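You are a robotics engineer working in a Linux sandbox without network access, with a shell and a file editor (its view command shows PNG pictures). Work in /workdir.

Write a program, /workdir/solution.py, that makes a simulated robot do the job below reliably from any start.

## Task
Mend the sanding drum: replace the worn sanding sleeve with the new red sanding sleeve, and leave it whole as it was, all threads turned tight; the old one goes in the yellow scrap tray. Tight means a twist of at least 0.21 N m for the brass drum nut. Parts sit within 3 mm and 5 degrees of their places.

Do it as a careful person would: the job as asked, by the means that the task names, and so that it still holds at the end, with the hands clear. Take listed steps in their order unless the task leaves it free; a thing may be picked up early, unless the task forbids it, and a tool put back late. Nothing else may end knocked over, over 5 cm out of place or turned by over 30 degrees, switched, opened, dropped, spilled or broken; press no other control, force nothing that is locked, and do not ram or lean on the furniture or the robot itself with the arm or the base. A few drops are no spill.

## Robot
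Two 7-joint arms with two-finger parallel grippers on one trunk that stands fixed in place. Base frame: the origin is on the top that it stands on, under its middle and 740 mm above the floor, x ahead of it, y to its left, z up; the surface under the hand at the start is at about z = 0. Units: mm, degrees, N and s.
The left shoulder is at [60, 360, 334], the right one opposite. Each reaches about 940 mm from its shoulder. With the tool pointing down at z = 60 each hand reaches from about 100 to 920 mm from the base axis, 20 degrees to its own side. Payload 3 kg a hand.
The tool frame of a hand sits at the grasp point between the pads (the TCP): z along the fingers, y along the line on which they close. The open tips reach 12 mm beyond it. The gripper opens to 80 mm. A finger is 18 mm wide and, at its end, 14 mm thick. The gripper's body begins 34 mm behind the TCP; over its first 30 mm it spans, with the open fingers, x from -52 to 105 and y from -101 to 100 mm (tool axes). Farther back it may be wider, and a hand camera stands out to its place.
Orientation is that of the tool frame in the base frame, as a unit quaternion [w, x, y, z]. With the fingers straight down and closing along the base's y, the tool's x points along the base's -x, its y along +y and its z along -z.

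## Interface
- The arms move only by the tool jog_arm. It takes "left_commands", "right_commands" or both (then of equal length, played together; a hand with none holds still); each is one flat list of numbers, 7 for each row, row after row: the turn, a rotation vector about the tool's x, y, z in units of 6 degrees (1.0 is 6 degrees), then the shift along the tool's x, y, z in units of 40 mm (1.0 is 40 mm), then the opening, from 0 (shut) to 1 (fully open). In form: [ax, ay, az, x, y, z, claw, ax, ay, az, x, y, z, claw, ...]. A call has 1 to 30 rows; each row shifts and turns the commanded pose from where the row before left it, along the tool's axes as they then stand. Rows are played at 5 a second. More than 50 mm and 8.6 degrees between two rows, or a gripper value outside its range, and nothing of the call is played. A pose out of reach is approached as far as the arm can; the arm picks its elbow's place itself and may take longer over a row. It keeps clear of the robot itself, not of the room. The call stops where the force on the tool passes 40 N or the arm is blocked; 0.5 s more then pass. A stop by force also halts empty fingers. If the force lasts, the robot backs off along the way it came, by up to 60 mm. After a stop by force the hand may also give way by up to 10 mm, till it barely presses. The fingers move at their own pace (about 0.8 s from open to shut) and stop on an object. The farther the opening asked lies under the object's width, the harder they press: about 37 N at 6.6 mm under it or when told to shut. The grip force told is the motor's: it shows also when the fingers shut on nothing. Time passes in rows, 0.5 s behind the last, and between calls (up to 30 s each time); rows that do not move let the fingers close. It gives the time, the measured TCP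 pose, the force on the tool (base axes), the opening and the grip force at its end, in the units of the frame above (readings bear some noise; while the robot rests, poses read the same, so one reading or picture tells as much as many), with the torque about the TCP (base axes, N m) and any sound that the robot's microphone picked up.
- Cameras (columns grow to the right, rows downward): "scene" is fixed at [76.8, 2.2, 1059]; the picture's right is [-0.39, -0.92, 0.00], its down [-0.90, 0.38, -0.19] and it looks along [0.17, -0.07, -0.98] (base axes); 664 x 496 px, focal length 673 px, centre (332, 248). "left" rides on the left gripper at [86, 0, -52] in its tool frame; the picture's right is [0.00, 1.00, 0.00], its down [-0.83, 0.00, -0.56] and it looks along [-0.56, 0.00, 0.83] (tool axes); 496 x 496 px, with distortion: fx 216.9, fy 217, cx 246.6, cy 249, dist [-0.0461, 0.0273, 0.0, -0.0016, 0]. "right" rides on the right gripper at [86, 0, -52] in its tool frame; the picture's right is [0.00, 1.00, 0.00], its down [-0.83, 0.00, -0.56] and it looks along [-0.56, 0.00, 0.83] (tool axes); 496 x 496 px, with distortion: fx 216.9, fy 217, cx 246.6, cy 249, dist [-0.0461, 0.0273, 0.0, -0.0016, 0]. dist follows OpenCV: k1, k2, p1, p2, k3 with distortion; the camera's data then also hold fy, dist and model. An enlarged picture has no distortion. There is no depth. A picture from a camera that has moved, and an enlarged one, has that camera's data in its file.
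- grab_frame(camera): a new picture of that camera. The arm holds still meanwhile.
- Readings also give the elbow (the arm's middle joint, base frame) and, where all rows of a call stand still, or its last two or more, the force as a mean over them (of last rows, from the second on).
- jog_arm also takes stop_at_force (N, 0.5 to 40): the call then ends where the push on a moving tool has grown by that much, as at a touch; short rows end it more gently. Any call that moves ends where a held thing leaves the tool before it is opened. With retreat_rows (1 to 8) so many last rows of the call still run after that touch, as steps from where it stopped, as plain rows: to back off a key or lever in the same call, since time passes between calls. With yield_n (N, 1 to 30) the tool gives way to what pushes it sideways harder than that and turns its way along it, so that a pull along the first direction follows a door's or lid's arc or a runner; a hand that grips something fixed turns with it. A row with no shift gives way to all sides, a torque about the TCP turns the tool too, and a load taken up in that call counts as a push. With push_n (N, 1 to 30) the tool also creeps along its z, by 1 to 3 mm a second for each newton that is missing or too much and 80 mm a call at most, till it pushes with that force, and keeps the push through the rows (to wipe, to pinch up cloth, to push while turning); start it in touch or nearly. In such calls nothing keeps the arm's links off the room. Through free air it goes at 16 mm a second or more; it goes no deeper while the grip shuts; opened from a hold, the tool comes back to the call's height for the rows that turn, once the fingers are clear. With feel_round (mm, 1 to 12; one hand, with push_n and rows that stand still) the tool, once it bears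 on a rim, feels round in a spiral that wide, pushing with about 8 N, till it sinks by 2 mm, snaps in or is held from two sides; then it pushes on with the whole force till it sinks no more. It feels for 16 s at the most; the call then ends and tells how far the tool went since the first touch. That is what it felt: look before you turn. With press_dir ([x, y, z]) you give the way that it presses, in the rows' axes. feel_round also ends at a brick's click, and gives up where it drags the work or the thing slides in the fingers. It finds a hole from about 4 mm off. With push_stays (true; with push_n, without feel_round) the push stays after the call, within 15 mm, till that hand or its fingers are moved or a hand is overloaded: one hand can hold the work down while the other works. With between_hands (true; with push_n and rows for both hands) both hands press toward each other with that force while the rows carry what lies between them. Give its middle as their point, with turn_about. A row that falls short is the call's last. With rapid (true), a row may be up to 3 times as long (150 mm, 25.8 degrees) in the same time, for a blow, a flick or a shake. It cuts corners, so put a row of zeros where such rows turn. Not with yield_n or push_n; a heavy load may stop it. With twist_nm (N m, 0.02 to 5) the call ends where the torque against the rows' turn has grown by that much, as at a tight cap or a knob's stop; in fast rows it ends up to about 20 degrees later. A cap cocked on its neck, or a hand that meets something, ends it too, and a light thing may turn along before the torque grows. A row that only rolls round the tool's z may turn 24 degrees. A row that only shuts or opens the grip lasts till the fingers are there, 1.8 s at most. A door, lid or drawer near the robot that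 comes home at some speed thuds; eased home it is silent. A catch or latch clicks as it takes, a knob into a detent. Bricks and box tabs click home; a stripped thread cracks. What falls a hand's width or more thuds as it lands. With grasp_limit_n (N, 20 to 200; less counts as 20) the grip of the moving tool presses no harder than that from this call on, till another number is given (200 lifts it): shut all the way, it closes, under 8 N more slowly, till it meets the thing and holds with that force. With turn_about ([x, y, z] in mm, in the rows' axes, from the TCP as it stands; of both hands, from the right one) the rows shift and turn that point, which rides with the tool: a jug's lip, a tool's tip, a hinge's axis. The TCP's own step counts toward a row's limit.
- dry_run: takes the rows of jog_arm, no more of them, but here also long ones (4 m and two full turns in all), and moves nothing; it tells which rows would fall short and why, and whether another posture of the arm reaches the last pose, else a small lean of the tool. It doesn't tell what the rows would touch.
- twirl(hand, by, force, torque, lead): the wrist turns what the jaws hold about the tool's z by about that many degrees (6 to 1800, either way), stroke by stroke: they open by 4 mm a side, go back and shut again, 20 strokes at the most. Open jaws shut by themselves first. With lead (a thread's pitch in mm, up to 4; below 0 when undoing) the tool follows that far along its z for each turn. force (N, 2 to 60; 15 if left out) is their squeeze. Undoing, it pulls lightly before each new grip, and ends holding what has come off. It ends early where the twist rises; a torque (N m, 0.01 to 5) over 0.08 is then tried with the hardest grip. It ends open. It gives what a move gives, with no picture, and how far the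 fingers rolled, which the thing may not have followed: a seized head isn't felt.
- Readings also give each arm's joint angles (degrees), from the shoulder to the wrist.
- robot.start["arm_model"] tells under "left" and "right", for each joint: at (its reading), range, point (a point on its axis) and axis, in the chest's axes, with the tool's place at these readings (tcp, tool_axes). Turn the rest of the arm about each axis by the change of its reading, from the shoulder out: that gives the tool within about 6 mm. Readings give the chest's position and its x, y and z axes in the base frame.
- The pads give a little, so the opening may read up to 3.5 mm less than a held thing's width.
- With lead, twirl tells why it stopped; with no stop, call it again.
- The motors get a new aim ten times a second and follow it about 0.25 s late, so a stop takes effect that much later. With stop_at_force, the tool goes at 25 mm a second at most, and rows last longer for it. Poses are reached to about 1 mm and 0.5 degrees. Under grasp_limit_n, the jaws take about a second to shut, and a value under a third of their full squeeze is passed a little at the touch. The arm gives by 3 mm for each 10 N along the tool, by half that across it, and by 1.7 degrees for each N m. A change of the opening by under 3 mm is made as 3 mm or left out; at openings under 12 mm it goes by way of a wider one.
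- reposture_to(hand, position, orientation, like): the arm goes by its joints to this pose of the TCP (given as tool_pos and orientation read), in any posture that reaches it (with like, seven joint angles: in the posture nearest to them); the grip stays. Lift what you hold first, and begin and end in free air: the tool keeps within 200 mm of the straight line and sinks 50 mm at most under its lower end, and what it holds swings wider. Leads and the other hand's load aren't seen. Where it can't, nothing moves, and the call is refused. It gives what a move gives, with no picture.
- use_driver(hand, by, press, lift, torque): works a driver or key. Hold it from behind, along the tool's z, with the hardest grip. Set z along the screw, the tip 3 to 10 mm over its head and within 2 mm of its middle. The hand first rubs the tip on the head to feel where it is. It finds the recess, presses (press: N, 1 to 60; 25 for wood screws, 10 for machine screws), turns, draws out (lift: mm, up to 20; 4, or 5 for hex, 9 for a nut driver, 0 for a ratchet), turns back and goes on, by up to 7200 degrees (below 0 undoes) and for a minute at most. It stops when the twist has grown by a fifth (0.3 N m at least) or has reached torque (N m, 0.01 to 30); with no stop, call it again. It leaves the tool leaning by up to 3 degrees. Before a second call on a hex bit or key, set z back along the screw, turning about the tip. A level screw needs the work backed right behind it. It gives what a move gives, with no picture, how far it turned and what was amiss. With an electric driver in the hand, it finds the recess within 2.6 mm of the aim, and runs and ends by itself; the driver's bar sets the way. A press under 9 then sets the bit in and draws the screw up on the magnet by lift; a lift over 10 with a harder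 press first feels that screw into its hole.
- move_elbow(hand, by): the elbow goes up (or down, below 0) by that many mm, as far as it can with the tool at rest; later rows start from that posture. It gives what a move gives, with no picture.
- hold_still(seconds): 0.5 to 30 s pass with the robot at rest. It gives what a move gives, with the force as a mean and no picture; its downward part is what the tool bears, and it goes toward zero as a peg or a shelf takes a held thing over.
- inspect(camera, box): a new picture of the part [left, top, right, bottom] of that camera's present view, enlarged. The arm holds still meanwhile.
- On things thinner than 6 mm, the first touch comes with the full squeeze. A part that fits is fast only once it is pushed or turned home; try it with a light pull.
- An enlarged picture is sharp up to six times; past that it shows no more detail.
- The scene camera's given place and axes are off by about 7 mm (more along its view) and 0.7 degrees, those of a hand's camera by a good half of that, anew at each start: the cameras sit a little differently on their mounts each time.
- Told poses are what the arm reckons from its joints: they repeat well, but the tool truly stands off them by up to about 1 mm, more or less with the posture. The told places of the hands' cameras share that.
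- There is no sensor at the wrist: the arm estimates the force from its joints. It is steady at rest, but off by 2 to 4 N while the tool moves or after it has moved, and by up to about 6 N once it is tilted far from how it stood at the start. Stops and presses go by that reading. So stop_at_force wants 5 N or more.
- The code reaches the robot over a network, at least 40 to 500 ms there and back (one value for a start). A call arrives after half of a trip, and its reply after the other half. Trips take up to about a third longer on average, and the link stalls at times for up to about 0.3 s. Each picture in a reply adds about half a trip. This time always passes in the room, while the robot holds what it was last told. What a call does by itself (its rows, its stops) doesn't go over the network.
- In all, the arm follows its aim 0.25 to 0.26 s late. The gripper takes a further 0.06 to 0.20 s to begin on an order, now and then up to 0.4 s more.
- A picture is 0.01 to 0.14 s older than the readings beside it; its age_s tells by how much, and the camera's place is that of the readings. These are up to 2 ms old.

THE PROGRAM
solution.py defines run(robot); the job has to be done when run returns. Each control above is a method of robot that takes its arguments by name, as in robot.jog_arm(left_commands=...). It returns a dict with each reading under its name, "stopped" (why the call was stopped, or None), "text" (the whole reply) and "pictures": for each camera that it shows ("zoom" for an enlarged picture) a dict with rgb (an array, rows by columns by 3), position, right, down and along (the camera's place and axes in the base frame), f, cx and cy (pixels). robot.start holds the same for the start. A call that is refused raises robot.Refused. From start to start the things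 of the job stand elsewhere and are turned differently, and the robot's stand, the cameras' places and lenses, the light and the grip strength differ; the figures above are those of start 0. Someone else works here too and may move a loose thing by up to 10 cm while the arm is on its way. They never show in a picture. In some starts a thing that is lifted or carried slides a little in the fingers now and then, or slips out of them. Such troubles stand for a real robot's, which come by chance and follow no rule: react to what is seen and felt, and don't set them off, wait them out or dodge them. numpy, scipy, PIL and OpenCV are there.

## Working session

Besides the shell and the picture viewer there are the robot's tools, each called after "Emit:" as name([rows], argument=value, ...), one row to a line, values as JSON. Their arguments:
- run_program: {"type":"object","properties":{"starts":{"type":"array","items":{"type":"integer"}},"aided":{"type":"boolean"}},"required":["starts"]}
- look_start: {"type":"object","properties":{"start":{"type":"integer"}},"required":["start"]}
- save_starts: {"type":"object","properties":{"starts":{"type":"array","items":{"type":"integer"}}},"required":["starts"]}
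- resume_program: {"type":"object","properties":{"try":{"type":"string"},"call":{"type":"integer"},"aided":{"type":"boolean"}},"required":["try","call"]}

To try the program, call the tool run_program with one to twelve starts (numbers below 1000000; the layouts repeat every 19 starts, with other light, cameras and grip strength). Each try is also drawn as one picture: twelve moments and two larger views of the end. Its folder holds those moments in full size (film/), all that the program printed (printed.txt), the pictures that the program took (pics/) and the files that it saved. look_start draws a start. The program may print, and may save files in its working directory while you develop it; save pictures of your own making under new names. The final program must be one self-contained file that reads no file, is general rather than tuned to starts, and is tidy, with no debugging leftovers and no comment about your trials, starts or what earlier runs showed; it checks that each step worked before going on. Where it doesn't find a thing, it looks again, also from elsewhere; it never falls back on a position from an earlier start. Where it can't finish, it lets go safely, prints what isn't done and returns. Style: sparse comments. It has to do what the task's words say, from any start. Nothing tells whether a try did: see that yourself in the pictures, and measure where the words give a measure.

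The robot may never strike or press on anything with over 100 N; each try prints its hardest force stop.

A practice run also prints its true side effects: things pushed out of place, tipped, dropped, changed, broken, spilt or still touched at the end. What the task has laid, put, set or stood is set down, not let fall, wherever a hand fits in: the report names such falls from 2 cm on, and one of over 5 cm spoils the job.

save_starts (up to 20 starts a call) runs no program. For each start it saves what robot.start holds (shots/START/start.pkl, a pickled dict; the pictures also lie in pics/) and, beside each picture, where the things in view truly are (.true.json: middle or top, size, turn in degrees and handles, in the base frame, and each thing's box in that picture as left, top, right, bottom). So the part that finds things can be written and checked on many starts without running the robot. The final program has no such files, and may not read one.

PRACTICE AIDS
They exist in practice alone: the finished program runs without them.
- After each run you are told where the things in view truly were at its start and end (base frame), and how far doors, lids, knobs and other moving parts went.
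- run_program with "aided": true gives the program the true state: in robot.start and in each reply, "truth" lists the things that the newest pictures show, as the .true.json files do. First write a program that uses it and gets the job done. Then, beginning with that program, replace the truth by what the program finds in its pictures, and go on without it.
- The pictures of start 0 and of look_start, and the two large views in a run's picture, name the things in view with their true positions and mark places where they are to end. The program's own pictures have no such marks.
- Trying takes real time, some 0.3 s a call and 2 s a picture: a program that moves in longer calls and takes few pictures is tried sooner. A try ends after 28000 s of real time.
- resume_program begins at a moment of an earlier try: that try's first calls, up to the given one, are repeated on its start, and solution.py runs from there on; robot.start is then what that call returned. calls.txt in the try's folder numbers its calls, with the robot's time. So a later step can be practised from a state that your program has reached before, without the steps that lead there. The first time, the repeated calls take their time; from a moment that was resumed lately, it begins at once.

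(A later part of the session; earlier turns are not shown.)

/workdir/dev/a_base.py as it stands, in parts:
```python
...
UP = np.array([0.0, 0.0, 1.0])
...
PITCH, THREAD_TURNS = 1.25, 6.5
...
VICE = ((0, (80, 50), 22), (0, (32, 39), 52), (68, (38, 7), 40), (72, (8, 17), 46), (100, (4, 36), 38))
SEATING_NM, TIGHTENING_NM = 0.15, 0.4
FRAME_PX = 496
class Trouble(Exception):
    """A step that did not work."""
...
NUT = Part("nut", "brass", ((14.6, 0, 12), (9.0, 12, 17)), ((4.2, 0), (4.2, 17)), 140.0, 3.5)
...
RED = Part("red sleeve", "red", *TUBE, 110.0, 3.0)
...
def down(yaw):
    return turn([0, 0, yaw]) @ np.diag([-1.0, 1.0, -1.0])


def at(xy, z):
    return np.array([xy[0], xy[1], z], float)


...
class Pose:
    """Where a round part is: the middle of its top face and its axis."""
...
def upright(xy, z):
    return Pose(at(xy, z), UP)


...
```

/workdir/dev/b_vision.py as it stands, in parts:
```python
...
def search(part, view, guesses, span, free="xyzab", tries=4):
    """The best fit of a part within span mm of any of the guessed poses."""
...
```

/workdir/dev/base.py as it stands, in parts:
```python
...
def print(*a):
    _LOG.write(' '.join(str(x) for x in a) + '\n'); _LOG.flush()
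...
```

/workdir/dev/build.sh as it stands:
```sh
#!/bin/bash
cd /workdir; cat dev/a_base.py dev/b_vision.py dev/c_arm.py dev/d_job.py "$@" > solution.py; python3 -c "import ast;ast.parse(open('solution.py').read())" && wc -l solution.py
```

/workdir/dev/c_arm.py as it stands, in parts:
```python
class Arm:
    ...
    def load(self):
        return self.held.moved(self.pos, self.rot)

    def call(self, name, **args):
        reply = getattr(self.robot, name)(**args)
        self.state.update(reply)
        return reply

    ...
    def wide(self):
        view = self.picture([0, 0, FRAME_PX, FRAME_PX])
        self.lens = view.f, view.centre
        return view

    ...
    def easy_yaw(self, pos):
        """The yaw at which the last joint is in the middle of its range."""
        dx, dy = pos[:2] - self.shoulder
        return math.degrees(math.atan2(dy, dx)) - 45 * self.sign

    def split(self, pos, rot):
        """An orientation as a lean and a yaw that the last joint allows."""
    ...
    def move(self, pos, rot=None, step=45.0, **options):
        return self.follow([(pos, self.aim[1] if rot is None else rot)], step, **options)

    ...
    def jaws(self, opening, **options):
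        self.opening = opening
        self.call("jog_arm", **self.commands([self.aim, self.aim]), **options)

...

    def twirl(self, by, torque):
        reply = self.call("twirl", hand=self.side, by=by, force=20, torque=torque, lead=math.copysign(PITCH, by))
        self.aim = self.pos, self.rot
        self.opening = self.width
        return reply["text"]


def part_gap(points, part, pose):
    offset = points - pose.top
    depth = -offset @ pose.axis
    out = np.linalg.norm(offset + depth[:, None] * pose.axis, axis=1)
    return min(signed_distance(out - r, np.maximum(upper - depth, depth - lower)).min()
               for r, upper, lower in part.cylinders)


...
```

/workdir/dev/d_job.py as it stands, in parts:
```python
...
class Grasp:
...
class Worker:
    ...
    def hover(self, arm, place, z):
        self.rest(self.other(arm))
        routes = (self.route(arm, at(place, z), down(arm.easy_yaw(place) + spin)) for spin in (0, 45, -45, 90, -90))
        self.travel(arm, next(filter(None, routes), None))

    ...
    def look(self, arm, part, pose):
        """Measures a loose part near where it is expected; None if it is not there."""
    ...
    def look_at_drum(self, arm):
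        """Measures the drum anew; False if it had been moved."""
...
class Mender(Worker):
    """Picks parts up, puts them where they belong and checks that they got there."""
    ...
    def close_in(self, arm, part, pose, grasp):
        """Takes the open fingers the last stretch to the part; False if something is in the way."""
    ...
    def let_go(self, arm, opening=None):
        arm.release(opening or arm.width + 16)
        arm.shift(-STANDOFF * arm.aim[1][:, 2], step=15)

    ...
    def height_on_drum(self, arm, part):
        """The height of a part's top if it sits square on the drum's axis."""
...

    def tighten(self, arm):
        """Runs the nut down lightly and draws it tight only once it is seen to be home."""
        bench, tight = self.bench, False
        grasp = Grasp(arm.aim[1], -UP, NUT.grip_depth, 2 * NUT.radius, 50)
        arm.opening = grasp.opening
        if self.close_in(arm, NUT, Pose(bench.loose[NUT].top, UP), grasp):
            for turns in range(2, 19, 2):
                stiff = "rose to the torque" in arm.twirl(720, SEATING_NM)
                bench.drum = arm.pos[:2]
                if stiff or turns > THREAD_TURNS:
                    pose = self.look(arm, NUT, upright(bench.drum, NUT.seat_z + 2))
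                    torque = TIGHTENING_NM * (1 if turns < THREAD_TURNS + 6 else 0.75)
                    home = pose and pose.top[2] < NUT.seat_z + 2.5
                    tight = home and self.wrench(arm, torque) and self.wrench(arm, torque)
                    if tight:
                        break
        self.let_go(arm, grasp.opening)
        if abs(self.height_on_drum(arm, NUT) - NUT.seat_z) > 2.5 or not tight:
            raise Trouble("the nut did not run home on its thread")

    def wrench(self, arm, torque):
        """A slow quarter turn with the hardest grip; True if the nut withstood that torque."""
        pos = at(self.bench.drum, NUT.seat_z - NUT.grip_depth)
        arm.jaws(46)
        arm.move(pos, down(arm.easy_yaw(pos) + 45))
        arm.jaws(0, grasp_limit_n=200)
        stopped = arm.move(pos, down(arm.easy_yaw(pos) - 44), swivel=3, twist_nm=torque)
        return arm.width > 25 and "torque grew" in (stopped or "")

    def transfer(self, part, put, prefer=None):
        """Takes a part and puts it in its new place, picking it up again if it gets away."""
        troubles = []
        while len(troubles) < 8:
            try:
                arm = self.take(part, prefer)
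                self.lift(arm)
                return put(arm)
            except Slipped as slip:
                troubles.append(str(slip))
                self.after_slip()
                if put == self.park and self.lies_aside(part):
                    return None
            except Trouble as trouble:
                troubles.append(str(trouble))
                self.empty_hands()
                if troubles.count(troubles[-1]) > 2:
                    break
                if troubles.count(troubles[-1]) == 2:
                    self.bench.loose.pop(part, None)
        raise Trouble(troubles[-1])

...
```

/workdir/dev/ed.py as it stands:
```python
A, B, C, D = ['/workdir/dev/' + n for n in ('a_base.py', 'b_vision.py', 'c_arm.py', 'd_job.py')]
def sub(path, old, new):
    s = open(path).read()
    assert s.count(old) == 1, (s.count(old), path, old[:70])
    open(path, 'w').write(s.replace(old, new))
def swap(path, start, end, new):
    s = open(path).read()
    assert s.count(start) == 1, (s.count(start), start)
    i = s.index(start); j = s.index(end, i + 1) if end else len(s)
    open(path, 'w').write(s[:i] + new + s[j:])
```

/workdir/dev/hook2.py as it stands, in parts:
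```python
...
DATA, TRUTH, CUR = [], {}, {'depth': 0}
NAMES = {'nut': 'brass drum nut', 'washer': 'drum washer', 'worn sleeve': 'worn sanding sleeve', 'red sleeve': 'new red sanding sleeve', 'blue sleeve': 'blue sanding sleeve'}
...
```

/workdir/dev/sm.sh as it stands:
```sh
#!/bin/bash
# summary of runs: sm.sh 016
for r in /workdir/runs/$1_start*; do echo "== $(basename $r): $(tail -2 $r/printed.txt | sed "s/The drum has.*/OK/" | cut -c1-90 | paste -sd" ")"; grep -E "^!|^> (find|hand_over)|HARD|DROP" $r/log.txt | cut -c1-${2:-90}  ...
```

Emit:
resume_program(try="030_start3002", call=57, aided=true)

```text
start 3002: the program ran to its end; ended at 172 s after 30 calls; force stops 0; side effects: none; picture: runs/045_start3002/film.png
truly, at the start (base frame, mm): sanding drum middle [319.0, -49.0, 77.0], turned -74.0 degrees; new red sanding sleeve middle [198.0, -227.0, 37.0], turned 91.0 degrees; drum washer middle [316.0, -39.0, 117.0], turned -74.0 degrees; brass drum nut middle [316.0, -39.0, 131.0], turned -74.0 degrees; worn sanding sleeve middle [316.0, -39.0, 85.0], turned -74.0 degrees; yellow scrap tray top [310.0, 205.0, 16.0], turned -90.0 degrees; blue sanding sleeve middle [350.0, -270.0, 37.0], turned -90.0 degrees; sanding drum leaflet middle [581.0, 60.0, 133.0], turned -83.0 degrees
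truly, at the end (base frame, mm): sanding drum middle [319.0, -49.0, 77.0], turned -74.0 degrees; new red sanding sleeve middle [198.0, -227.0, 37.0], turned 91.0 degrees; drum washer middle [316.0, -39.0, 117.0], turned -74.0 degrees; brass drum nut middle [316.0, -39.0, 131.0], turned -85.0 degrees; worn sanding sleeve middle [316.0, -39.0, 85.0], turned -74.0 degrees; yellow scrap tray top [310.0, 205.0, 16.0], turned -90.0 degrees; sanding drum board middle [310.0, -20.0, 6.0], turned -90.0 degrees; blue sanding sleeve middle [350.0, -270.0, 37.0], turned -90.0 degrees; sanding drum leaflet middle [581.0, 60.0, 133.0], turned -83.0 degrees; yellow scrap tray middle [310.0, 205.0, 27.0], turned -90.0 degrees
left rel 0.0
twirl 0.21 nut 0.0 ['fingers rolled: 2.0', 'strokes: 2', 'stopped: the twist at the wrist rose to the torque asked for']
twirl 0.35 nut 1.0 ['fingers rolled: 120.0', 'strokes: 2']
twirl 0.6 nut 1.0 ['fingers rolled: 120.0', 'strokes: 2']
stroke 0 nut 9.0 ff 42.9 None
stroke 1 nut 10.0 ff 43.3 None
stroke 2 nut 10.0 ff 43.4 None
stroke 3 nut 11.0 ff 43.1 None
open 11.0
```

Emit:
resume_program(try="030_start3002", call=265, aided=true)

```text
start 3002: the program ran to its end; ended at 848 s after 36 calls; force stops 0; side effects: none; picture: runs/046_start3002/film.png
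truly, at the start (base frame, mm): sanding drum middle [319.0, -49.0, 77.0], turned -74.0 degrees; new red sanding sleeve middle [198.0, -227.0, 37.0], turned 91.0 degrees; drum washer middle [316.0, -39.0, 117.0], turned -74.0 degrees; brass drum nut middle [316.0, -39.0, 131.0], turned -74.0 degrees; worn sanding sleeve middle [316.0, -39.0, 85.0], turned -74.0 degrees; yellow scrap tray top [310.0, 205.0, 16.0], turned -90.0 degrees; blue sanding sleeve middle [350.0, -270.0, 37.0], turned -90.0 degrees; sanding drum leaflet middle [581.0, 60.0, 133.0], turned -83.0 degrees
truly, at the end (base frame, mm): sanding drum middle [319.0, -49.0, 77.0], turned -74.0 degrees; new red sanding sleeve middle [317.0, -38.0, 85.0], turned 94.0 degrees; drum washer middle [316.0, -39.0, 117.0], turned -100.0 degrees; brass drum nut middle [316.0, -38.0, 131.0], turned -118.0 degrees; worn sanding sleeve middle [311.0, 205.0, 41.0], turned -37.0 degrees; yellow scrap tray top [310.0, 205.0, 16.0], turned -90.0 degrees; sanding drum board middle [310.0, -20.0, 6.0], turned -90.0 degrees; sanding drum leaflet middle [581.0, 60.0, 133.0], turned -83.0 degrees; yellow scrap tray middle [310.0, 205.0, 27.0], turned -90.0 degrees
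right rel -41.0
twirl 0.21 nut 0.0 ['stops so far: 1, the hardest at 43 N', 'fingers rolled: 2.0', 'strokes: 2', 'stopped: the twist at the wrist rose to the torque asked for']
twirl 0.35 nut 0.0 ['stops so far: 1, the hardest at 43 N', 'fingers rolled: 120.0', 'strokes: 2']
twirl 0.6 nut 0.0 ['stops so far: 1, the hardest at 43 N', 'fingers rolled: 120.0', 'strokes: 2']
stroke 0 nut 1.0 ff 42.9 None
stroke 1 nut 2.0 ff 43.1 None
stroke 2 nut 2.0 ff 42.7 None
stroke 3 nut 3.0 ff 43.2 None
open 3.0
```

Emit:
resume_program(try="030_start2001", call=56, aided=true)

```text
start 2001: the program ran to its end; ended at 168 s after 30 calls; force stops 0; side effects: none; picture: runs/047_start2001/film.png
truly, at the start (base frame, mm): sanding drum middle [236.0, 44.0, 77.0], turned -114.0 degrees; new red sanding sleeve middle [236.0, -129.0, 37.0], turned 110.0 degrees; drum washer middle [241.0, 54.0, 117.0], turned -114.0 degrees; brass drum nut middle [241.0, 54.0, 131.0], turned -114.0 degrees; worn sanding sleeve middle [241.0, 54.0, 85.0], turned -114.0 degrees; yellow scrap tray top [260.0, 255.0, 16.0], turned -90.0 degrees; sanding drum leaflet middle [533.0, 109.0, 133.0], turned -85.0 degrees; yellow scrap tray middle [260.0, 255.0, 27.0], turned -90.0 degrees; blue sanding sleeve middle [300.0, -220.0, 37.0], turned -90.0 degrees
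truly, at the end (base frame, mm): sanding drum middle [236.0, 44.0, 77.0], turned -115.0 degrees; new red sanding sleeve middle [236.0, -129.0, 37.0], turned 110.0 degrees; drum washer middle [241.0, 54.0, 117.0], turned -115.0 degrees; brass drum nut middle [241.0, 54.0, 131.0], turned -125.0 degrees; worn sanding sleeve middle [241.0, 54.0, 85.0], turned -115.0 degrees; sanding drum board middle [260.0, 30.0, 6.0], turned -90.0 degrees; yellow scrap tray middle [260.0, 255.0, 27.0], turned -90.0 degrees; sanding drum leaflet middle [533.0, 109.0, 133.0], turned -85.0 degrees; blue sanding sleeve middle [300.0, -220.0, 37.0], turned -90.0 degrees
left rel 0.0
twirl 0.21 nut 1.0 ['fingers rolled: 23.0', 'strokes: 2', 'stopped: the twist at the wrist rose to the torque asked for']
twirl 0.35 nut 3.0 ['fingers rolled: 120.0', 'strokes: 2']
twirl 0.6 nut 3.0 ['fingers rolled: 120.0', 'strokes: 2']
stroke 0 nut 10.0 ff 37.2 None
stroke 1 nut 10.0 ff 37.0 None
stroke 2 nut 10.0 ff 36.9 None
stroke 3 nut 10.0 ff 36.7 None
open 10.0
```

Emit:
resume_program(try="030_start2001", call=236, aided=true)

```text
start 2001: the program ran to its end; ended at 787 s after 36 calls; force stops 0; side effects: none; picture: runs/048_start2001/film.png
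truly, at the start (base frame, mm): sanding drum middle [236.0, 44.0, 77.0], turned -114.0 degrees; new red sanding sleeve middle [236.0, -129.0, 37.0], turned 110.0 degrees; drum washer middle [241.0, 54.0, 117.0], turned -114.0 degrees; brass drum nut middle [241.0, 54.0, 131.0], turned -114.0 degrees; worn sanding sleeve middle [241.0, 54.0, 85.0], turned -114.0 degrees; yellow scrap tray top [260.0, 255.0, 16.0], turned -90.0 degrees; sanding drum leaflet middle [533.0, 109.0, 133.0], turned -85.0 degrees; yellow scrap tray middle [260.0, 255.0, 27.0], turned -90.0 degrees; blue sanding sleeve middle [300.0, -220.0, 37.0], turned -90.0 degrees
truly, at the end (base frame, mm): sanding drum middle [236.0, 44.0, 77.0], turned -115.0 degrees; new red sanding sleeve middle [241.0, 54.0, 85.0], turned 111.0 degrees; drum washer middle [241.0, 54.0, 117.0], turned -144.0 degrees; brass drum nut middle [240.0, 54.0, 131.0], turned 158.0 degrees; worn sanding sleeve middle [261.0, 257.0, 41.0], turned -73.0 degrees; sanding drum board middle [260.0, 30.0, 6.0], turned -90.0 degrees; yellow scrap tray middle [260.0, 255.0, 27.0], turned -90.0 degrees; sanding drum leaflet middle [533.0, 109.0, 133.0], turned -85.0 degrees; blue sanding sleeve middle [300.0, -220.0, 37.0], turned -90.0 degrees
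left rel 275.0
twirl 0.21 nut 0.0 ['fingers rolled: 22.0', 'strokes: 2', 'stopped: the twist at the wrist rose to the torque asked for']
twirl 0.35 nut 0.0 ['fingers rolled: 120.0', 'strokes: 2']
twirl 0.6 nut 1.0 ['fingers rolled: 120.0', 'strokes: 2']
stroke 0 nut 0.0 ff 37.0 None
stroke 1 nut 0.0 ff 36.8 None
stroke 2 nut 1.0 ff 37.5 None
stroke 3 nut 1.0 ff 37.3 None
open 2.0
```

```bash
cd /workdir; cp dev/final_029.py solution.py
```

```text
(no output)
```

```bash
cd /workdir; cat > /tmp/t.py <<'EOF'
import glob, pickle, re
for r in sorted(glob.glob('runs/02[0-8]_start*')):
    try:
        log = open(r + '/log.txt').read(); D = pickle.load(open(r + '/data.pkl', 'rb'))
    except Exception: continue
    if '> tighten' not in log: continue
    part = log[log.rindex('> tighten'):]
    ev = []
    for l in part.split('\n'):
        if ' twirl ' in l:
            m = re.search(r'fingers rolled: ([-\d.]+)', l); ev.append('T%s%s' % (m and int(float(m.group(1))), '*' if 'rose to' in l else ''))
        elif 'twist_nm' in l:
            m = re.search(r'row (\d+)', l); ev.append('w%s' % (m.group(1) if m else '-'))
    ys = [(d['truth']['brass drum nut']['yaw'] - d['truth']['sanding drum']['yaw']) for d in D if 'tighten' in d['tag']]
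    print(r[5:], ' '.join(ev), '| nut turned between looks', [int((a - b + 180) % 360 - 180) for a, b in zip(ys, ys[1:])])
EOF
python3 /tmp/t.py
```

```text
021_start10 T720 T720 T720 T12* w3 w4 w- w- | nut turned between looks [7]
021_start12 T720 T720 T720 T11* w3 w5 w- w- | nut turned between looks [8]
021_start2 T720 T720 T671* w11 w2 w- w- | nut turned between looks [13]
021_start25 T720 T720 T720 T11* w5 w6 w- w9 | nut turned between looks [9]
021_start3 T720 T720 T720 T2* w2 w3 w- w24 | nut turned between looks [7]
023_start1 T720 T720 T720 T1* w3 w3 | nut turned between looks [8]
023_start11 T720 T720 T683* w3 w3 | nut turned between looks [9]
023_start13 T720 T720 T674* w7 w3 | nut turned between looks [5]
023_start14 T720 T720 T720 T11* w3 w5 | nut turned between looks [11]
023_start16 T720 T720 T720 T2* w3 w4 | nut turned between looks [8]
023_start25 T720 T720 T720 T2* w11 w2 | nut turned between looks [12]
023_start4 T720 T720 T683 T2* w12 w2 | nut turned between looks [11]
023_start8 T720 T720 T720 T11* w4 w5 | nut turned between looks [8]
024_start11 T720 T720 T720 T11* w4 w5 | nut turned between looks [7]
024_start17 T720 T720 T671* w8 w3 | nut turned between looks [5]
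024_start18 T720 T720 T672* w- w- | nut turned between looks [10]
024_start4 T720 T720 T720 T11* w3 w4 | nut turned between looks [8]
024_start5 T720 T720 T683* w8 w9 | nut turned between looks [8]
024_start6 T720 T720 T720 T13* w4 w6 | nut turned between looks [9]
026_start10 T720 T720 T683* w8 w9 | nut turned between looks [9]
026_start11 T720 T720 T500 T208* w3 w3 | nut turned between looks [5]
026_start15 T720 T720 T672* w4 w4 | nut turned between looks [1]
026_start18 T720 T720 T683* w8 w2 | nut turned between looks [8]
026_start2 T720 T720 T674* w10 w2 | nut turned between looks [13]
026_start3 T720 T720 T720 T2* w3 w4 | nut turned between looks [8]
028_start40 T720 T720 T683* w7 w8 | nut turned between looks [5]
028_start41 T720 T720 T720 T2* w3 w3 | nut turned between looks [10]
028_start42 T720 T720 T720 T2* w4 w3 | nut turned between looks [11]
028_start43 T720 T720 T684* w7 w8 | nut turned between looks [12]
028_start44 T720 T720 T720 T2* w3 w24 | nut turned between looks [12]
028_start45 T720 T720 T720 T1* w3 w3 | nut turned between looks [9]
028_start46 T720 T720 T683* w8 w9 | nut turned between looks [8]
028_start47 T720 T720 T693* w8 w3 | nut turned between looks [6]
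```

```bash
cd /workdir; cat > /tmp/p.py <<'EOF'
exec(open('/workdir/dev/ed.py').read())
sub(A, "SEATING_NM, TIGHTENING_NM = 0.15, 0.4", "SEATING_NM, PROOF_NM, MOST_NM = 0.15, 0.25, 0.9")
swap(C, "    def twirl(self, by, torque):", "\n\ndef part_gap", '''    def twirl(self, by, torque, force=20):
        """Turns the nut along its thread; True if the twist rose to that torque."""
        reply = self.call("twirl", hand=self.side, by=by, force=force, torque=torque, lead=math.copysign(PITCH, by))
        self.aim = self.pos, self.rot
        self.opening = self.width
        return "rose to the torque" in reply["text"]
''')
swap(D, "    def tighten(self, arm):", "    def transfer(", '''    def tighten(self, arm):
        """Runs the nut down lightly, draws it tight once it is seen to be home, and tries its twist."""
        bench, tight = self.bench, False
        grasp = Grasp(arm.aim[1], -UP, NUT.grip_depth, 2 * NUT.radius, 50)
        arm.opening = grasp.opening
        if self.close_in(arm, NUT, Pose(bench.loose[NUT].top, UP), grasp):
            for turns in range(2, 19, 2):
                stiff = arm.twirl(720, SEATING_NM)
                bench.drum = arm.pos[:2]
                pose = (stiff or turns > THREAD_TURNS) and self.look(arm, NUT, upright(bench.drum, NUT.seat_z + 2))
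                if pose and pose.top[2] < NUT.seat_z + 2.5:
                    self.wrench(arm)
                    tight = arm.twirl(90, PROOF_NM, force=40)
                    if tight:
                        break
        self.let_go(arm, grasp.opening)
        if abs(self.height_on_drum(arm, NUT) - NUT.seat_z) > 2.5 or not tight:
            raise Trouble("the nut did not run home on its thread")

    def wrench(self, arm):
        """Turns the nut hand-tight: with the hardest grip, till the pads slide over its flutes."""
        pos = at(self.bench.drum, NUT.seat_z - NUT.grip_depth)
        for yaw in arm.easy_yaw(pos) + np.array([30, 15]):
            arm.jaws(46)
            arm.move(pos, down(yaw))
            arm.jaws(0, grasp_limit_n=200)
            arm.move(pos, down(yaw - 45), swivel=3, twist_nm=MOST_NM)

''')
EOF
python3 /tmp/p.py
cat > dev/hook_twist.py <<'EOF'


_withdraw = Mender.withdraw
def withdraw(self):
    if NUT in self.bench.mounted and TRUTH and RED in self.bench.mounted:
        arm = min(self.arms, key=lambda a: a.pos[2]); arm.opening = 50
        self.hover(arm, self.bench.drum, 190); self.look_at_drum(arm)
        arm.move(at(self.bench.drum, 140), step=10)
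        rel = lambda: (arm.wide(), TRUTH[NAMES['nut']]['yaw'] - TRUTH['sanding drum']['yaw'])[1]
        before = rel()
        self.wrench(arm); self.wrench(arm); ff = arm.squeeze; arm.jaws(50)
        print('further', (before - rel() + 180) % 360 - 180, 'deg', 'ff', ff)
        self.let_go(arm, 50)
    _withdraw(self)
Mender.withdraw = withdraw
_lift = Mender.lift
def lift(self, arm):
    _lift(self, arm)
Mender.lift = lift
EOF
dev/build.sh dev/hook2.py dev/hook_twist.py; awk 'length>120 {print FILENAME": "FNR": "length}' dev/a_base.py dev/b_vision.py dev/c_arm.py dev/d_job.py; grep -n TIGHTENING solution.py
```

```text
1610 solution.py
```

Emit:
run_program(starts=[15,18,44,101,104,3002,48,49,50,51], aided=true)

```text
start 15: the program ran to its end; ended at 819 s after 396 calls; force stops 0; side effects: none; picture: runs/049_start15/film.png
truly, at the start (base frame, mm): sanding drum middle [336.0, -43.0, 77.0], turned -91.0 degrees; new red sanding sleeve middle [225.0, -126.0, 37.0], turned -121.0 degrees; drum washer middle [336.0, -32.0, 117.0], turned -91.0 degrees; brass drum nut middle [336.0, -32.0, 131.0], turned -91.0 degrees; worn sanding sleeve middle [336.0, -32.0, 85.0], turned -91.0 degrees; yellow scrap tray top [308.0, 176.0, 16.0], turned -89.0 degrees; sanding drum leaflet middle [590.0, -114.0, 133.0], turned -91.0 degrees; blue sanding sleeve middle [359.0, -298.0, 37.0], turned -89.0 degrees; yellow scrap tray middle [308.0, 176.0, 27.0], turned -89.0 degrees
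truly, at the end (base frame, mm): sanding drum middle [336.0, -43.0, 77.0], turned -91.0 degrees; new red sanding sleeve middle [337.0, -32.0, 85.0], turned -122.0 degrees; drum washer middle [337.0, -32.0, 117.0], turned -77.0 degrees; brass drum nut middle [336.0, -32.0, 131.0], turned 50.0 degrees; worn sanding sleeve middle [309.0, 175.0, 41.0], turned -41.0 degrees; yellow scrap tray top [308.0, 176.0, 16.0], turned -89.0 degrees; blue sanding sleeve middle [359.0, -298.0, 37.0], turned -89.0 degrees; sanding drum leaflet middle [590.0, -114.0, 133.0], turned -91.0 degrees
The drum has its red sleeve, the nut is tight and the worn sleeve is in the tray.
further 3.0 deg ff 39.9

start 18: the program ran to its end; ended at 742 s after 267 calls; force stops 0; side effects: none; picture: runs/049_start18/film.png
truly, at the start (base frame, mm): sanding drum middle [268.0, 19.0, 77.0], turned -98.0 degrees; new red sanding sleeve middle [268.0, -159.0, 37.0], turned -177.0 degrees; drum washer middle [269.0, 30.0, 117.0], turned -98.0 degrees; brass drum nut middle [269.0, 30.0, 131.0], turned -98.0 degrees; worn sanding sleeve middle [269.0, 30.0, 85.0], turned -98.0 degrees; yellow scrap tray top [310.0, 205.0, 16.0], turned -90.0 degrees; sanding drum leaflet middle [577.0, -96.0, 133.0], turned -90.0 degrees; blue sanding sleeve middle [350.0, -270.0, 37.0], turned -90.0 degrees
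truly, at the end (base frame, mm): sanding drum middle [267.0, 18.0, 77.0], turned -98.0 degrees; new red sanding sleeve middle [269.0, 29.0, 85.0], turned -177.0 degrees; drum washer middle [268.0, 29.0, 117.0], turned -155.0 degrees; brass drum nut middle [269.0, 29.0, 131.0], turned -4.0 degrees; worn sanding sleeve middle [310.0, 206.0, 41.0], turned -62.0 degrees; blue sanding sleeve middle [350.0, -270.0, 37.0], turned -90.0 degrees; sanding drum leaflet middle [577.0, -96.0, 133.0], turned -90.0 degrees; yellow scrap tray middle [310.0, 205.0, 27.0], turned -90.0 degrees
The drum has its red sleeve, the nut is tight and the worn sleeve is in the tray.
further 3.0 deg ff 35.1

start 44: the program ran to its end; ended at 715 s after 280 calls; force stops 0; side effects: none; picture: runs/049_start44/film.png
truly, at the start (base frame, mm): sanding drum middle [236.0, 44.0, 77.0], turned -114.0 degrees; new red sanding sleeve middle [236.0, -129.0, 37.0], turned 110.0 degrees; drum washer middle [241.0, 54.0, 117.0], turned -114.0 degrees; brass drum nut middle [241.0, 54.0, 131.0], turned -114.0 degrees; worn sanding sleeve middle [241.0, 54.0, 85.0], turned -114.0 degrees; yellow scrap tray top [260.0, 255.0, 16.0], turned -90.0 degrees; sanding drum leaflet middle [533.0, 109.0, 133.0], turned -85.0 degrees; blue sanding sleeve middle [300.0, -220.0, 37.0], turned -90.0 degrees; sanding drum board middle [260.0, 30.0, 6.0], turned -90.0 degrees
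truly, at the end (base frame, mm): sanding drum middle [236.0, 44.0, 77.0], turned -114.0 degrees; new red sanding sleeve middle [241.0, 54.0, 85.0], turned 112.0 degrees; drum washer middle [241.0, 53.0, 117.0], turned -142.0 degrees; brass drum nut middle [241.0, 54.0, 131.0], turned -21.0 degrees; worn sanding sleeve middle [260.0, 256.0, 41.0], turned -71.0 degrees; sanding drum leaflet middle [533.0, 109.0, 133.0], turned -85.0 degrees; blue sanding sleeve middle [300.0, -220.0, 37.0], turned -90.0 degrees; yellow scrap tray middle [260.0, 255.0, 27.0], turned -90.0 degrees
The drum has its red sleeve, the nut is tight and the worn sleeve is in the tray.
further 2.0 deg ff 33.9

start 101: the program ran to its end; ended at 742 s after 265 calls; force stops 0; side effects: none; picture: runs/049_start101/film.png
truly, at the start (base frame, mm): sanding drum middle [236.0, 44.0, 77.0], turned -114.0 degrees; new red sanding sleeve middle [236.0, -129.0, 37.0], turned 110.0 degrees; drum washer middle [241.0, 54.0, 117.0], turned -114.0 degrees; brass drum nut middle [241.0, 54.0, 131.0], turned -114.0 degrees; worn sanding sleeve middle [241.0, 54.0, 85.0], turned -114.0 degrees; yellow scrap tray top [260.0, 255.0, 16.0], turned -90.0 degrees; sanding drum leaflet middle [533.0, 109.0, 133.0], turned -85.0 degrees; yellow scrap tray middle [260.0, 255.0, 27.0], turned -90.0 degrees
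truly, at the end (base frame, mm): sanding drum middle [236.0, 44.0, 77.0], turned -114.0 degrees; new red sanding sleeve middle [240.0, 54.0, 85.0], turned 110.0 degrees; drum washer middle [240.0, 54.0, 117.0], turned -142.0 degrees; brass drum nut middle [241.0, 54.0, 131.0], turned 160.0 degrees; worn sanding sleeve middle [262.0, 255.0, 41.0], turned -72.0 degrees; yellow scrap tray top [260.0, 255.0, 16.0], turned -90.0 degrees; sanding drum leaflet middle [533.0, 109.0, 133.0], turned -85.0 degrees; blue sanding sleeve middle [300.0, -220.0, 37.0], turned -90.0 degrees; yellow scrap tray middle [260.0, 255.0, 27.0], turned -90.0 degrees
The drum has its red sleeve, the nut is tight and the worn sleeve is in the tray.
further 3.0 deg ff 39.4

start 104: the program ran to its end; ended at 875 s after 299 calls; force stops 0; side effects: none; picture: runs/049_start104/film.png
truly, at the start (base frame, mm): sanding drum middle [240.0, 45.0, 77.0], turned -105.0 degrees; new red sanding sleeve middle [176.0, -183.0, 37.0], turned 21.0 degrees; drum washer middle [243.0, 56.0, 117.0], turned -105.0 degrees; brass drum nut middle [243.0, 56.0, 131.0], turned -105.0 degrees; worn sanding sleeve middle [243.0, 56.0, 85.0], turned -105.0 degrees; yellow scrap tray top [259.0, 252.0, 16.0], turned -90.0 degrees; sanding drum leaflet middle [524.0, -60.0, 133.0], turned -86.0 degrees; blue sanding sleeve middle [302.0, -223.0, 37.0], turned -90.0 degrees; sanding drum board middle [261.0, 27.0, 6.0], turned -90.0 degrees
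truly, at the end (base frame, mm): sanding drum middle [240.0, 45.0, 77.0], turned -106.0 degrees; new red sanding sleeve middle [243.0, 55.0, 85.0], turned 22.0 degrees; drum washer middle [243.0, 55.0, 117.0], turned -98.0 degrees; brass drum nut middle [243.0, 55.0, 131.0], turned 161.0 degrees; worn sanding sleeve middle [258.0, 252.0, 41.0], turned -66.0 degrees; yellow scrap tray top [259.0, 252.0, 16.0], turned -90.0 degrees; blue sanding sleeve middle [302.0, -223.0, 37.0], turned -90.0 degrees; sanding drum leaflet middle [524.0, -60.0, 133.0], turned -86.0 degrees; yellow scrap tray middle [259.0, 252.0, 27.0], turned -90.0 degrees
The drum has its red sleeve, the nut is tight and the worn sleeve is in the tray.
further 2.0 deg ff 44.6

start 3002: the program ran to its end; ended at 785 s after 264 calls; force stops 0; side effects: none; picture: runs/049_start3002/film.png
truly, at the start (base frame, mm): sanding drum middle [319.0, -49.0, 77.0], turned -74.0 degrees; new red sanding sleeve middle [198.0, -227.0, 37.0], turned 91.0 degrees; drum washer middle [316.0, -39.0, 117.0], turned -74.0 degrees; brass drum nut middle [316.0, -39.0, 131.0], turned -74.0 degrees; worn sanding sleeve middle [316.0, -39.0, 85.0], turned -74.0 degrees; yellow scrap tray top [310.0, 205.0, 16.0], turned -90.0 degrees; blue sanding sleeve middle [350.0, -270.0, 37.0], turned -90.0 degrees; sanding drum leaflet middle [581.0, 60.0, 133.0], turned -83.0 degrees
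truly, at the end (base frame, mm): sanding drum middle [319.0, -49.0, 77.0], turned -74.0 degrees; new red sanding sleeve middle [315.0, -39.0, 85.0], turned 92.0 degrees; drum washer middle [316.0, -38.0, 117.0], turned -85.0 degrees; brass drum nut middle [316.0, -38.0, 131.0], turned 91.0 degrees; worn sanding sleeve middle [310.0, 204.0, 41.0], turned -22.0 degrees; yellow scrap tray top [310.0, 205.0, 16.0], turned -90.0 degrees; blue sanding sleeve middle [350.0, -270.0, 37.0], turned -90.0 degrees; yellow scrap tray middle [310.0, 205.0, 27.0], turned -90.0 degrees; sanding drum leaflet middle [581.0, 60.0, 133.0], turned -83.0 degrees
The drum has its red sleeve, the nut is tight and the worn sleeve is in the tray.
further 3.0 deg ff 43.6

start 48: the program ran to its end; ended at 798 s after 324 calls; force stops 0; side effects: none; picture: runs/049_start48/film.png
truly, at the start (base frame, mm): sanding drum middle [275.0, -20.0, 77.0], turned -94.0 degrees; new red sanding sleeve middle [149.0, -235.0, 37.0], turned -88.0 degrees; drum washer middle [276.0, -9.0, 117.0], turned -94.0 degrees; brass drum nut middle [276.0, -9.0, 131.0], turned -94.0 degrees; worn sanding sleeve middle [276.0, -9.0, 85.0], turned -94.0 degrees; yellow scrap tray top [260.0, 205.0, 16.0], turned -90.0 degrees; sanding drum leaflet middle [536.0, -49.0, 133.0], turned -79.0 degrees; blue sanding sleeve middle [300.0, -270.0, 37.0], turned -90.0 degrees
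truly, at the end (base frame, mm): sanding drum middle [275.0, -20.0, 77.0], turned -94.0 degrees; new red sanding sleeve middle [276.0, -9.0, 85.0], turned -86.0 degrees; drum washer middle [276.0, -8.0, 117.0], turned -98.0 degrees; brass drum nut middle [276.0, -9.0, 131.0], turned 11.0 degrees; worn sanding sleeve middle [260.0, 205.0, 41.0], turned -54.0 degrees; yellow scrap tray top [260.0, 205.0, 16.0], turned -90.0 degrees; blue sanding sleeve middle [300.0, -270.0, 37.0], turned -90.0 degrees; sanding drum leaflet middle [536.0, -49.0, 133.0], turned -79.0 degrees
The drum has its red sleeve, the nut is tight and the worn sleeve is in the tray.
further 3.0 deg ff 40.2

start 49: the program ran to its end; ended at 818 s after 264 calls; force stops 0; side effects: none; picture: runs/049_start49/film.png
truly, at the start (base frame, mm): sanding drum middle [337.0, 69.0, 77.0], turned -86.0 degrees; new red sanding sleeve middle [296.0, -76.0, 37.0], turned -180.0 degrees; drum washer middle [337.0, 80.0, 117.0], turned -86.0 degrees; brass drum nut middle [337.0, 80.0, 131.0], turned -86.0 degrees; worn sanding sleeve middle [337.0, 80.0, 85.0], turned -86.0 degrees; yellow scrap tray top [310.0, 255.0, 16.0], turned -90.0 degrees; sanding drum leaflet middle [588.0, 73.0, 133.0], turned -98.0 degrees; yellow scrap tray middle [310.0, 255.0, 27.0], turned -90.0 degrees; blue sanding sleeve middle [350.0, -220.0, 37.0], turned -90.0 degrees; sanding drum board middle [310.0, 30.0, 6.0], turned -90.0 degrees
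truly, at the end (base frame, mm): sanding drum middle [337.0, 69.0, 77.0], turned -87.0 degrees; new red sanding sleeve middle [336.0, 80.0, 85.0], turned 180.0 degrees; drum washer middle [336.0, 80.0, 117.0], turned -147.0 degrees; brass drum nut middle [336.0, 80.0, 131.0], turned 174.0 degrees; worn sanding sleeve middle [310.0, 256.0, 41.0], turned -49.0 degrees; yellow scrap tray top [310.0, 255.0, 16.0], turned -90.0 degrees; blue sanding sleeve middle [350.0, -220.0, 37.0], turned -90.0 degrees; yellow scrap tray middle [310.0, 255.0, 27.0], turned -90.0 degrees; sanding drum leaflet middle [588.0, 73.0, 133.0], turned -98.0 degrees
The drum has its red sleeve, the nut is tight and the worn sleeve is in the tray.
further 2.0 deg ff 40.8

start 50: the program ran to its end; ended at 942 s after 657 calls; force stops 0; side effects: none; picture: runs/049_start50/film.png
truly, at the start (base frame, mm): sanding drum middle [328.0, -40.0, 77.0], turned -42.0 degrees; new red sanding sleeve middle [174.0, -246.0, 33.0], turned 67.0 degrees; drum washer middle [320.0, -32.0, 117.0], turned -42.0 degrees; brass drum nut middle [320.0, -32.0, 131.0], turned -42.0 degrees; worn sanding sleeve middle [320.0, -32.0, 85.0], turned -42.0 degrees; yellow scrap tray top [310.0, 205.0, 16.0], turned -90.0 degrees; sanding drum leaflet middle [574.0, -66.0, 133.0], turned -96.0 degrees; blue sanding sleeve middle [350.0, -270.0, 37.0], turned -90.0 degrees; yellow scrap tray middle [310.0, 205.0, 27.0], turned -90.0 degrees
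truly, at the end (base frame, mm): sanding drum middle [327.0, -39.0, 77.0], turned -42.0 degrees; new red sanding sleeve middle [319.0, -32.0, 85.0], turned 60.0 degrees; drum washer middle [319.0, -31.0, 117.0], turned -38.0 degrees; brass drum nut middle [319.0, -32.0, 131.0], turned 18.0 degrees; worn sanding sleeve middle [311.0, 205.0, 41.0], turned 15.0 degrees; yellow scrap tray top [310.0, 205.0, 16.0], turned -90.0 degrees; blue sanding sleeve middle [350.0, -270.0, 37.0], turned -90.0 degrees; yellow scrap tray middle [310.0, 205.0, 27.0], turned -90.0 degrees; sanding drum leaflet middle [574.0, -66.0, 133.0], turned -96.0 degrees
The drum has its red sleeve, the nut is tight and the worn sleeve is in the tray.
further 2.0 deg ff 36.1

start 51: the program ran to its end; ended at 827 s after 298 calls; force stops 0; side effects: none; picture: runs/049_start51/film.png
truly, at the start (base frame, mm): sanding drum middle [253.0, -45.0, 77.0], turned -77.0 degrees; drum washer middle [251.0, -35.0, 117.0], turned -77.0 degrees; brass drum nut middle [251.0, -35.0, 131.0], turned -77.0 degrees; worn sanding sleeve middle [251.0, -35.0, 85.0], turned -77.0 degrees; yellow scrap tray top [257.0, 209.0, 16.0], turned -88.0 degrees; sanding drum leaflet middle [535.0, -123.0, 133.0], turned -84.0 degrees; blue sanding sleeve middle [311.0, -265.0, 37.0], turned -88.0 degrees
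truly, at the end (base frame, mm): sanding drum middle [254.0, -45.0, 77.0], turned -78.0 degrees; new red sanding sleeve middle [252.0, -35.0, 85.0], turned -29.0 degrees; drum washer middle [252.0, -34.0, 117.0], turned -139.0 degrees; brass drum nut middle [251.0, -34.0, 131.0], turned -122.0 degrees; worn sanding sleeve middle [258.0, 210.0, 41.0], turned -37.0 degrees; yellow scrap tray top [258.0, 209.0, 16.0], turned -88.0 degrees; sanding drum leaflet middle [535.0, -123.0, 133.0], turned -84.0 degrees; blue sanding sleeve middle [311.0, -265.0, 37.0], turned -88.0 degrees
The drum has its red sleeve, the nut is tight and the worn sleeve is in the tray.
further 3.0 deg ff 42.1
```

```bash
cd /workdir; dev/build.sh; r=$(ls runs | tail -1 | cut -c1-3); echo $r; sed "s/02\[0-8\]/$r/" /tmp/t.py | python3; dev/sm.sh $r; grep -il "crack" runs/${r}_*/log.txt
```

```text
1519 solution.py
049
049_start101 T720 T720 T720 T2* w- w- T17* w- w- w- w- | nut turned between looks [13]
049_start104 T720 T720 T720 T2* w- w- T0* w- w- w- w- | nut turned between looks [11]
049_start15 T720 T720 T720 T12* w- w- T0* w- w- w- w- | nut turned between looks [13]
049_start18 T720 T720 T720 T2* w- w- T1* w- w- w- w- | nut turned between looks [15]
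049_start3002 T720 T720 T683* w- w- T17* w- w- w- w- | nut turned between looks [14]
049_start44 T720 T720 T720 T2* w- w- T21* w- w- w- w- | nut turned between looks [10]
049_start48 T720 T720 T683* w7 w- T1* w- w- w- w- | nut turned between looks [16]
049_start49 T720 T720 T720 T2* w- w- T0* w- w- w- w- | nut turned between looks [12]
049_start50 T720 T720 T674* w- w- T1* w- w- w- w- | nut turned between looks [13]
049_start51 T720 T720 T720 T2* w- w- T90 T1* w- w- T90 T0* w- w- T0* w- w- w- w- | nut turned between looks [13, 3, 2]
== 049_start101: OK further 3.0 deg ff 39.4

== 049_start104: OK further 2.0 deg ff 44.6
! lift Slipped the nut slipped out of the fingers; > find nut; ! lift Slipped the nut slipped out of the fingers; > find nut; 
== 049_start15: OK further 3.0 deg ff 39.9
! line_up Slipped the nut slipped out of the fingers; > find nut; ! line_up Slipped the nut slipped out of the fingers; > find nut; > hand_over left; 
== 049_start18: OK further 3.0 deg ff 35.1

== 049_start3002: OK further 3.0 deg ff 43.6

== 049_start44: OK further 2.0 deg ff 33.9
! lift Slipped the washer slipped out of the fingers; > find washer; 
== 049_start48: OK further 3.0 deg ff 40.2

== 049_start49: OK further 2.0 deg ff 40.8

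== 049_start50: OK further 2.0 deg ff 36.1

== 049_start51: OK further 3.0 deg ff 42.1
> find nut; > find nut; 
```

```bash
cd /workdir; dev/build.sh; cp solution.py dev/final_050.py; grep -cE "truth|TRUTH|pickle|open\(" solution.py; diff dev/final_029.py solution.py | grep -c '^[<>]'
```

```text
1519 solution.py
0
36
```

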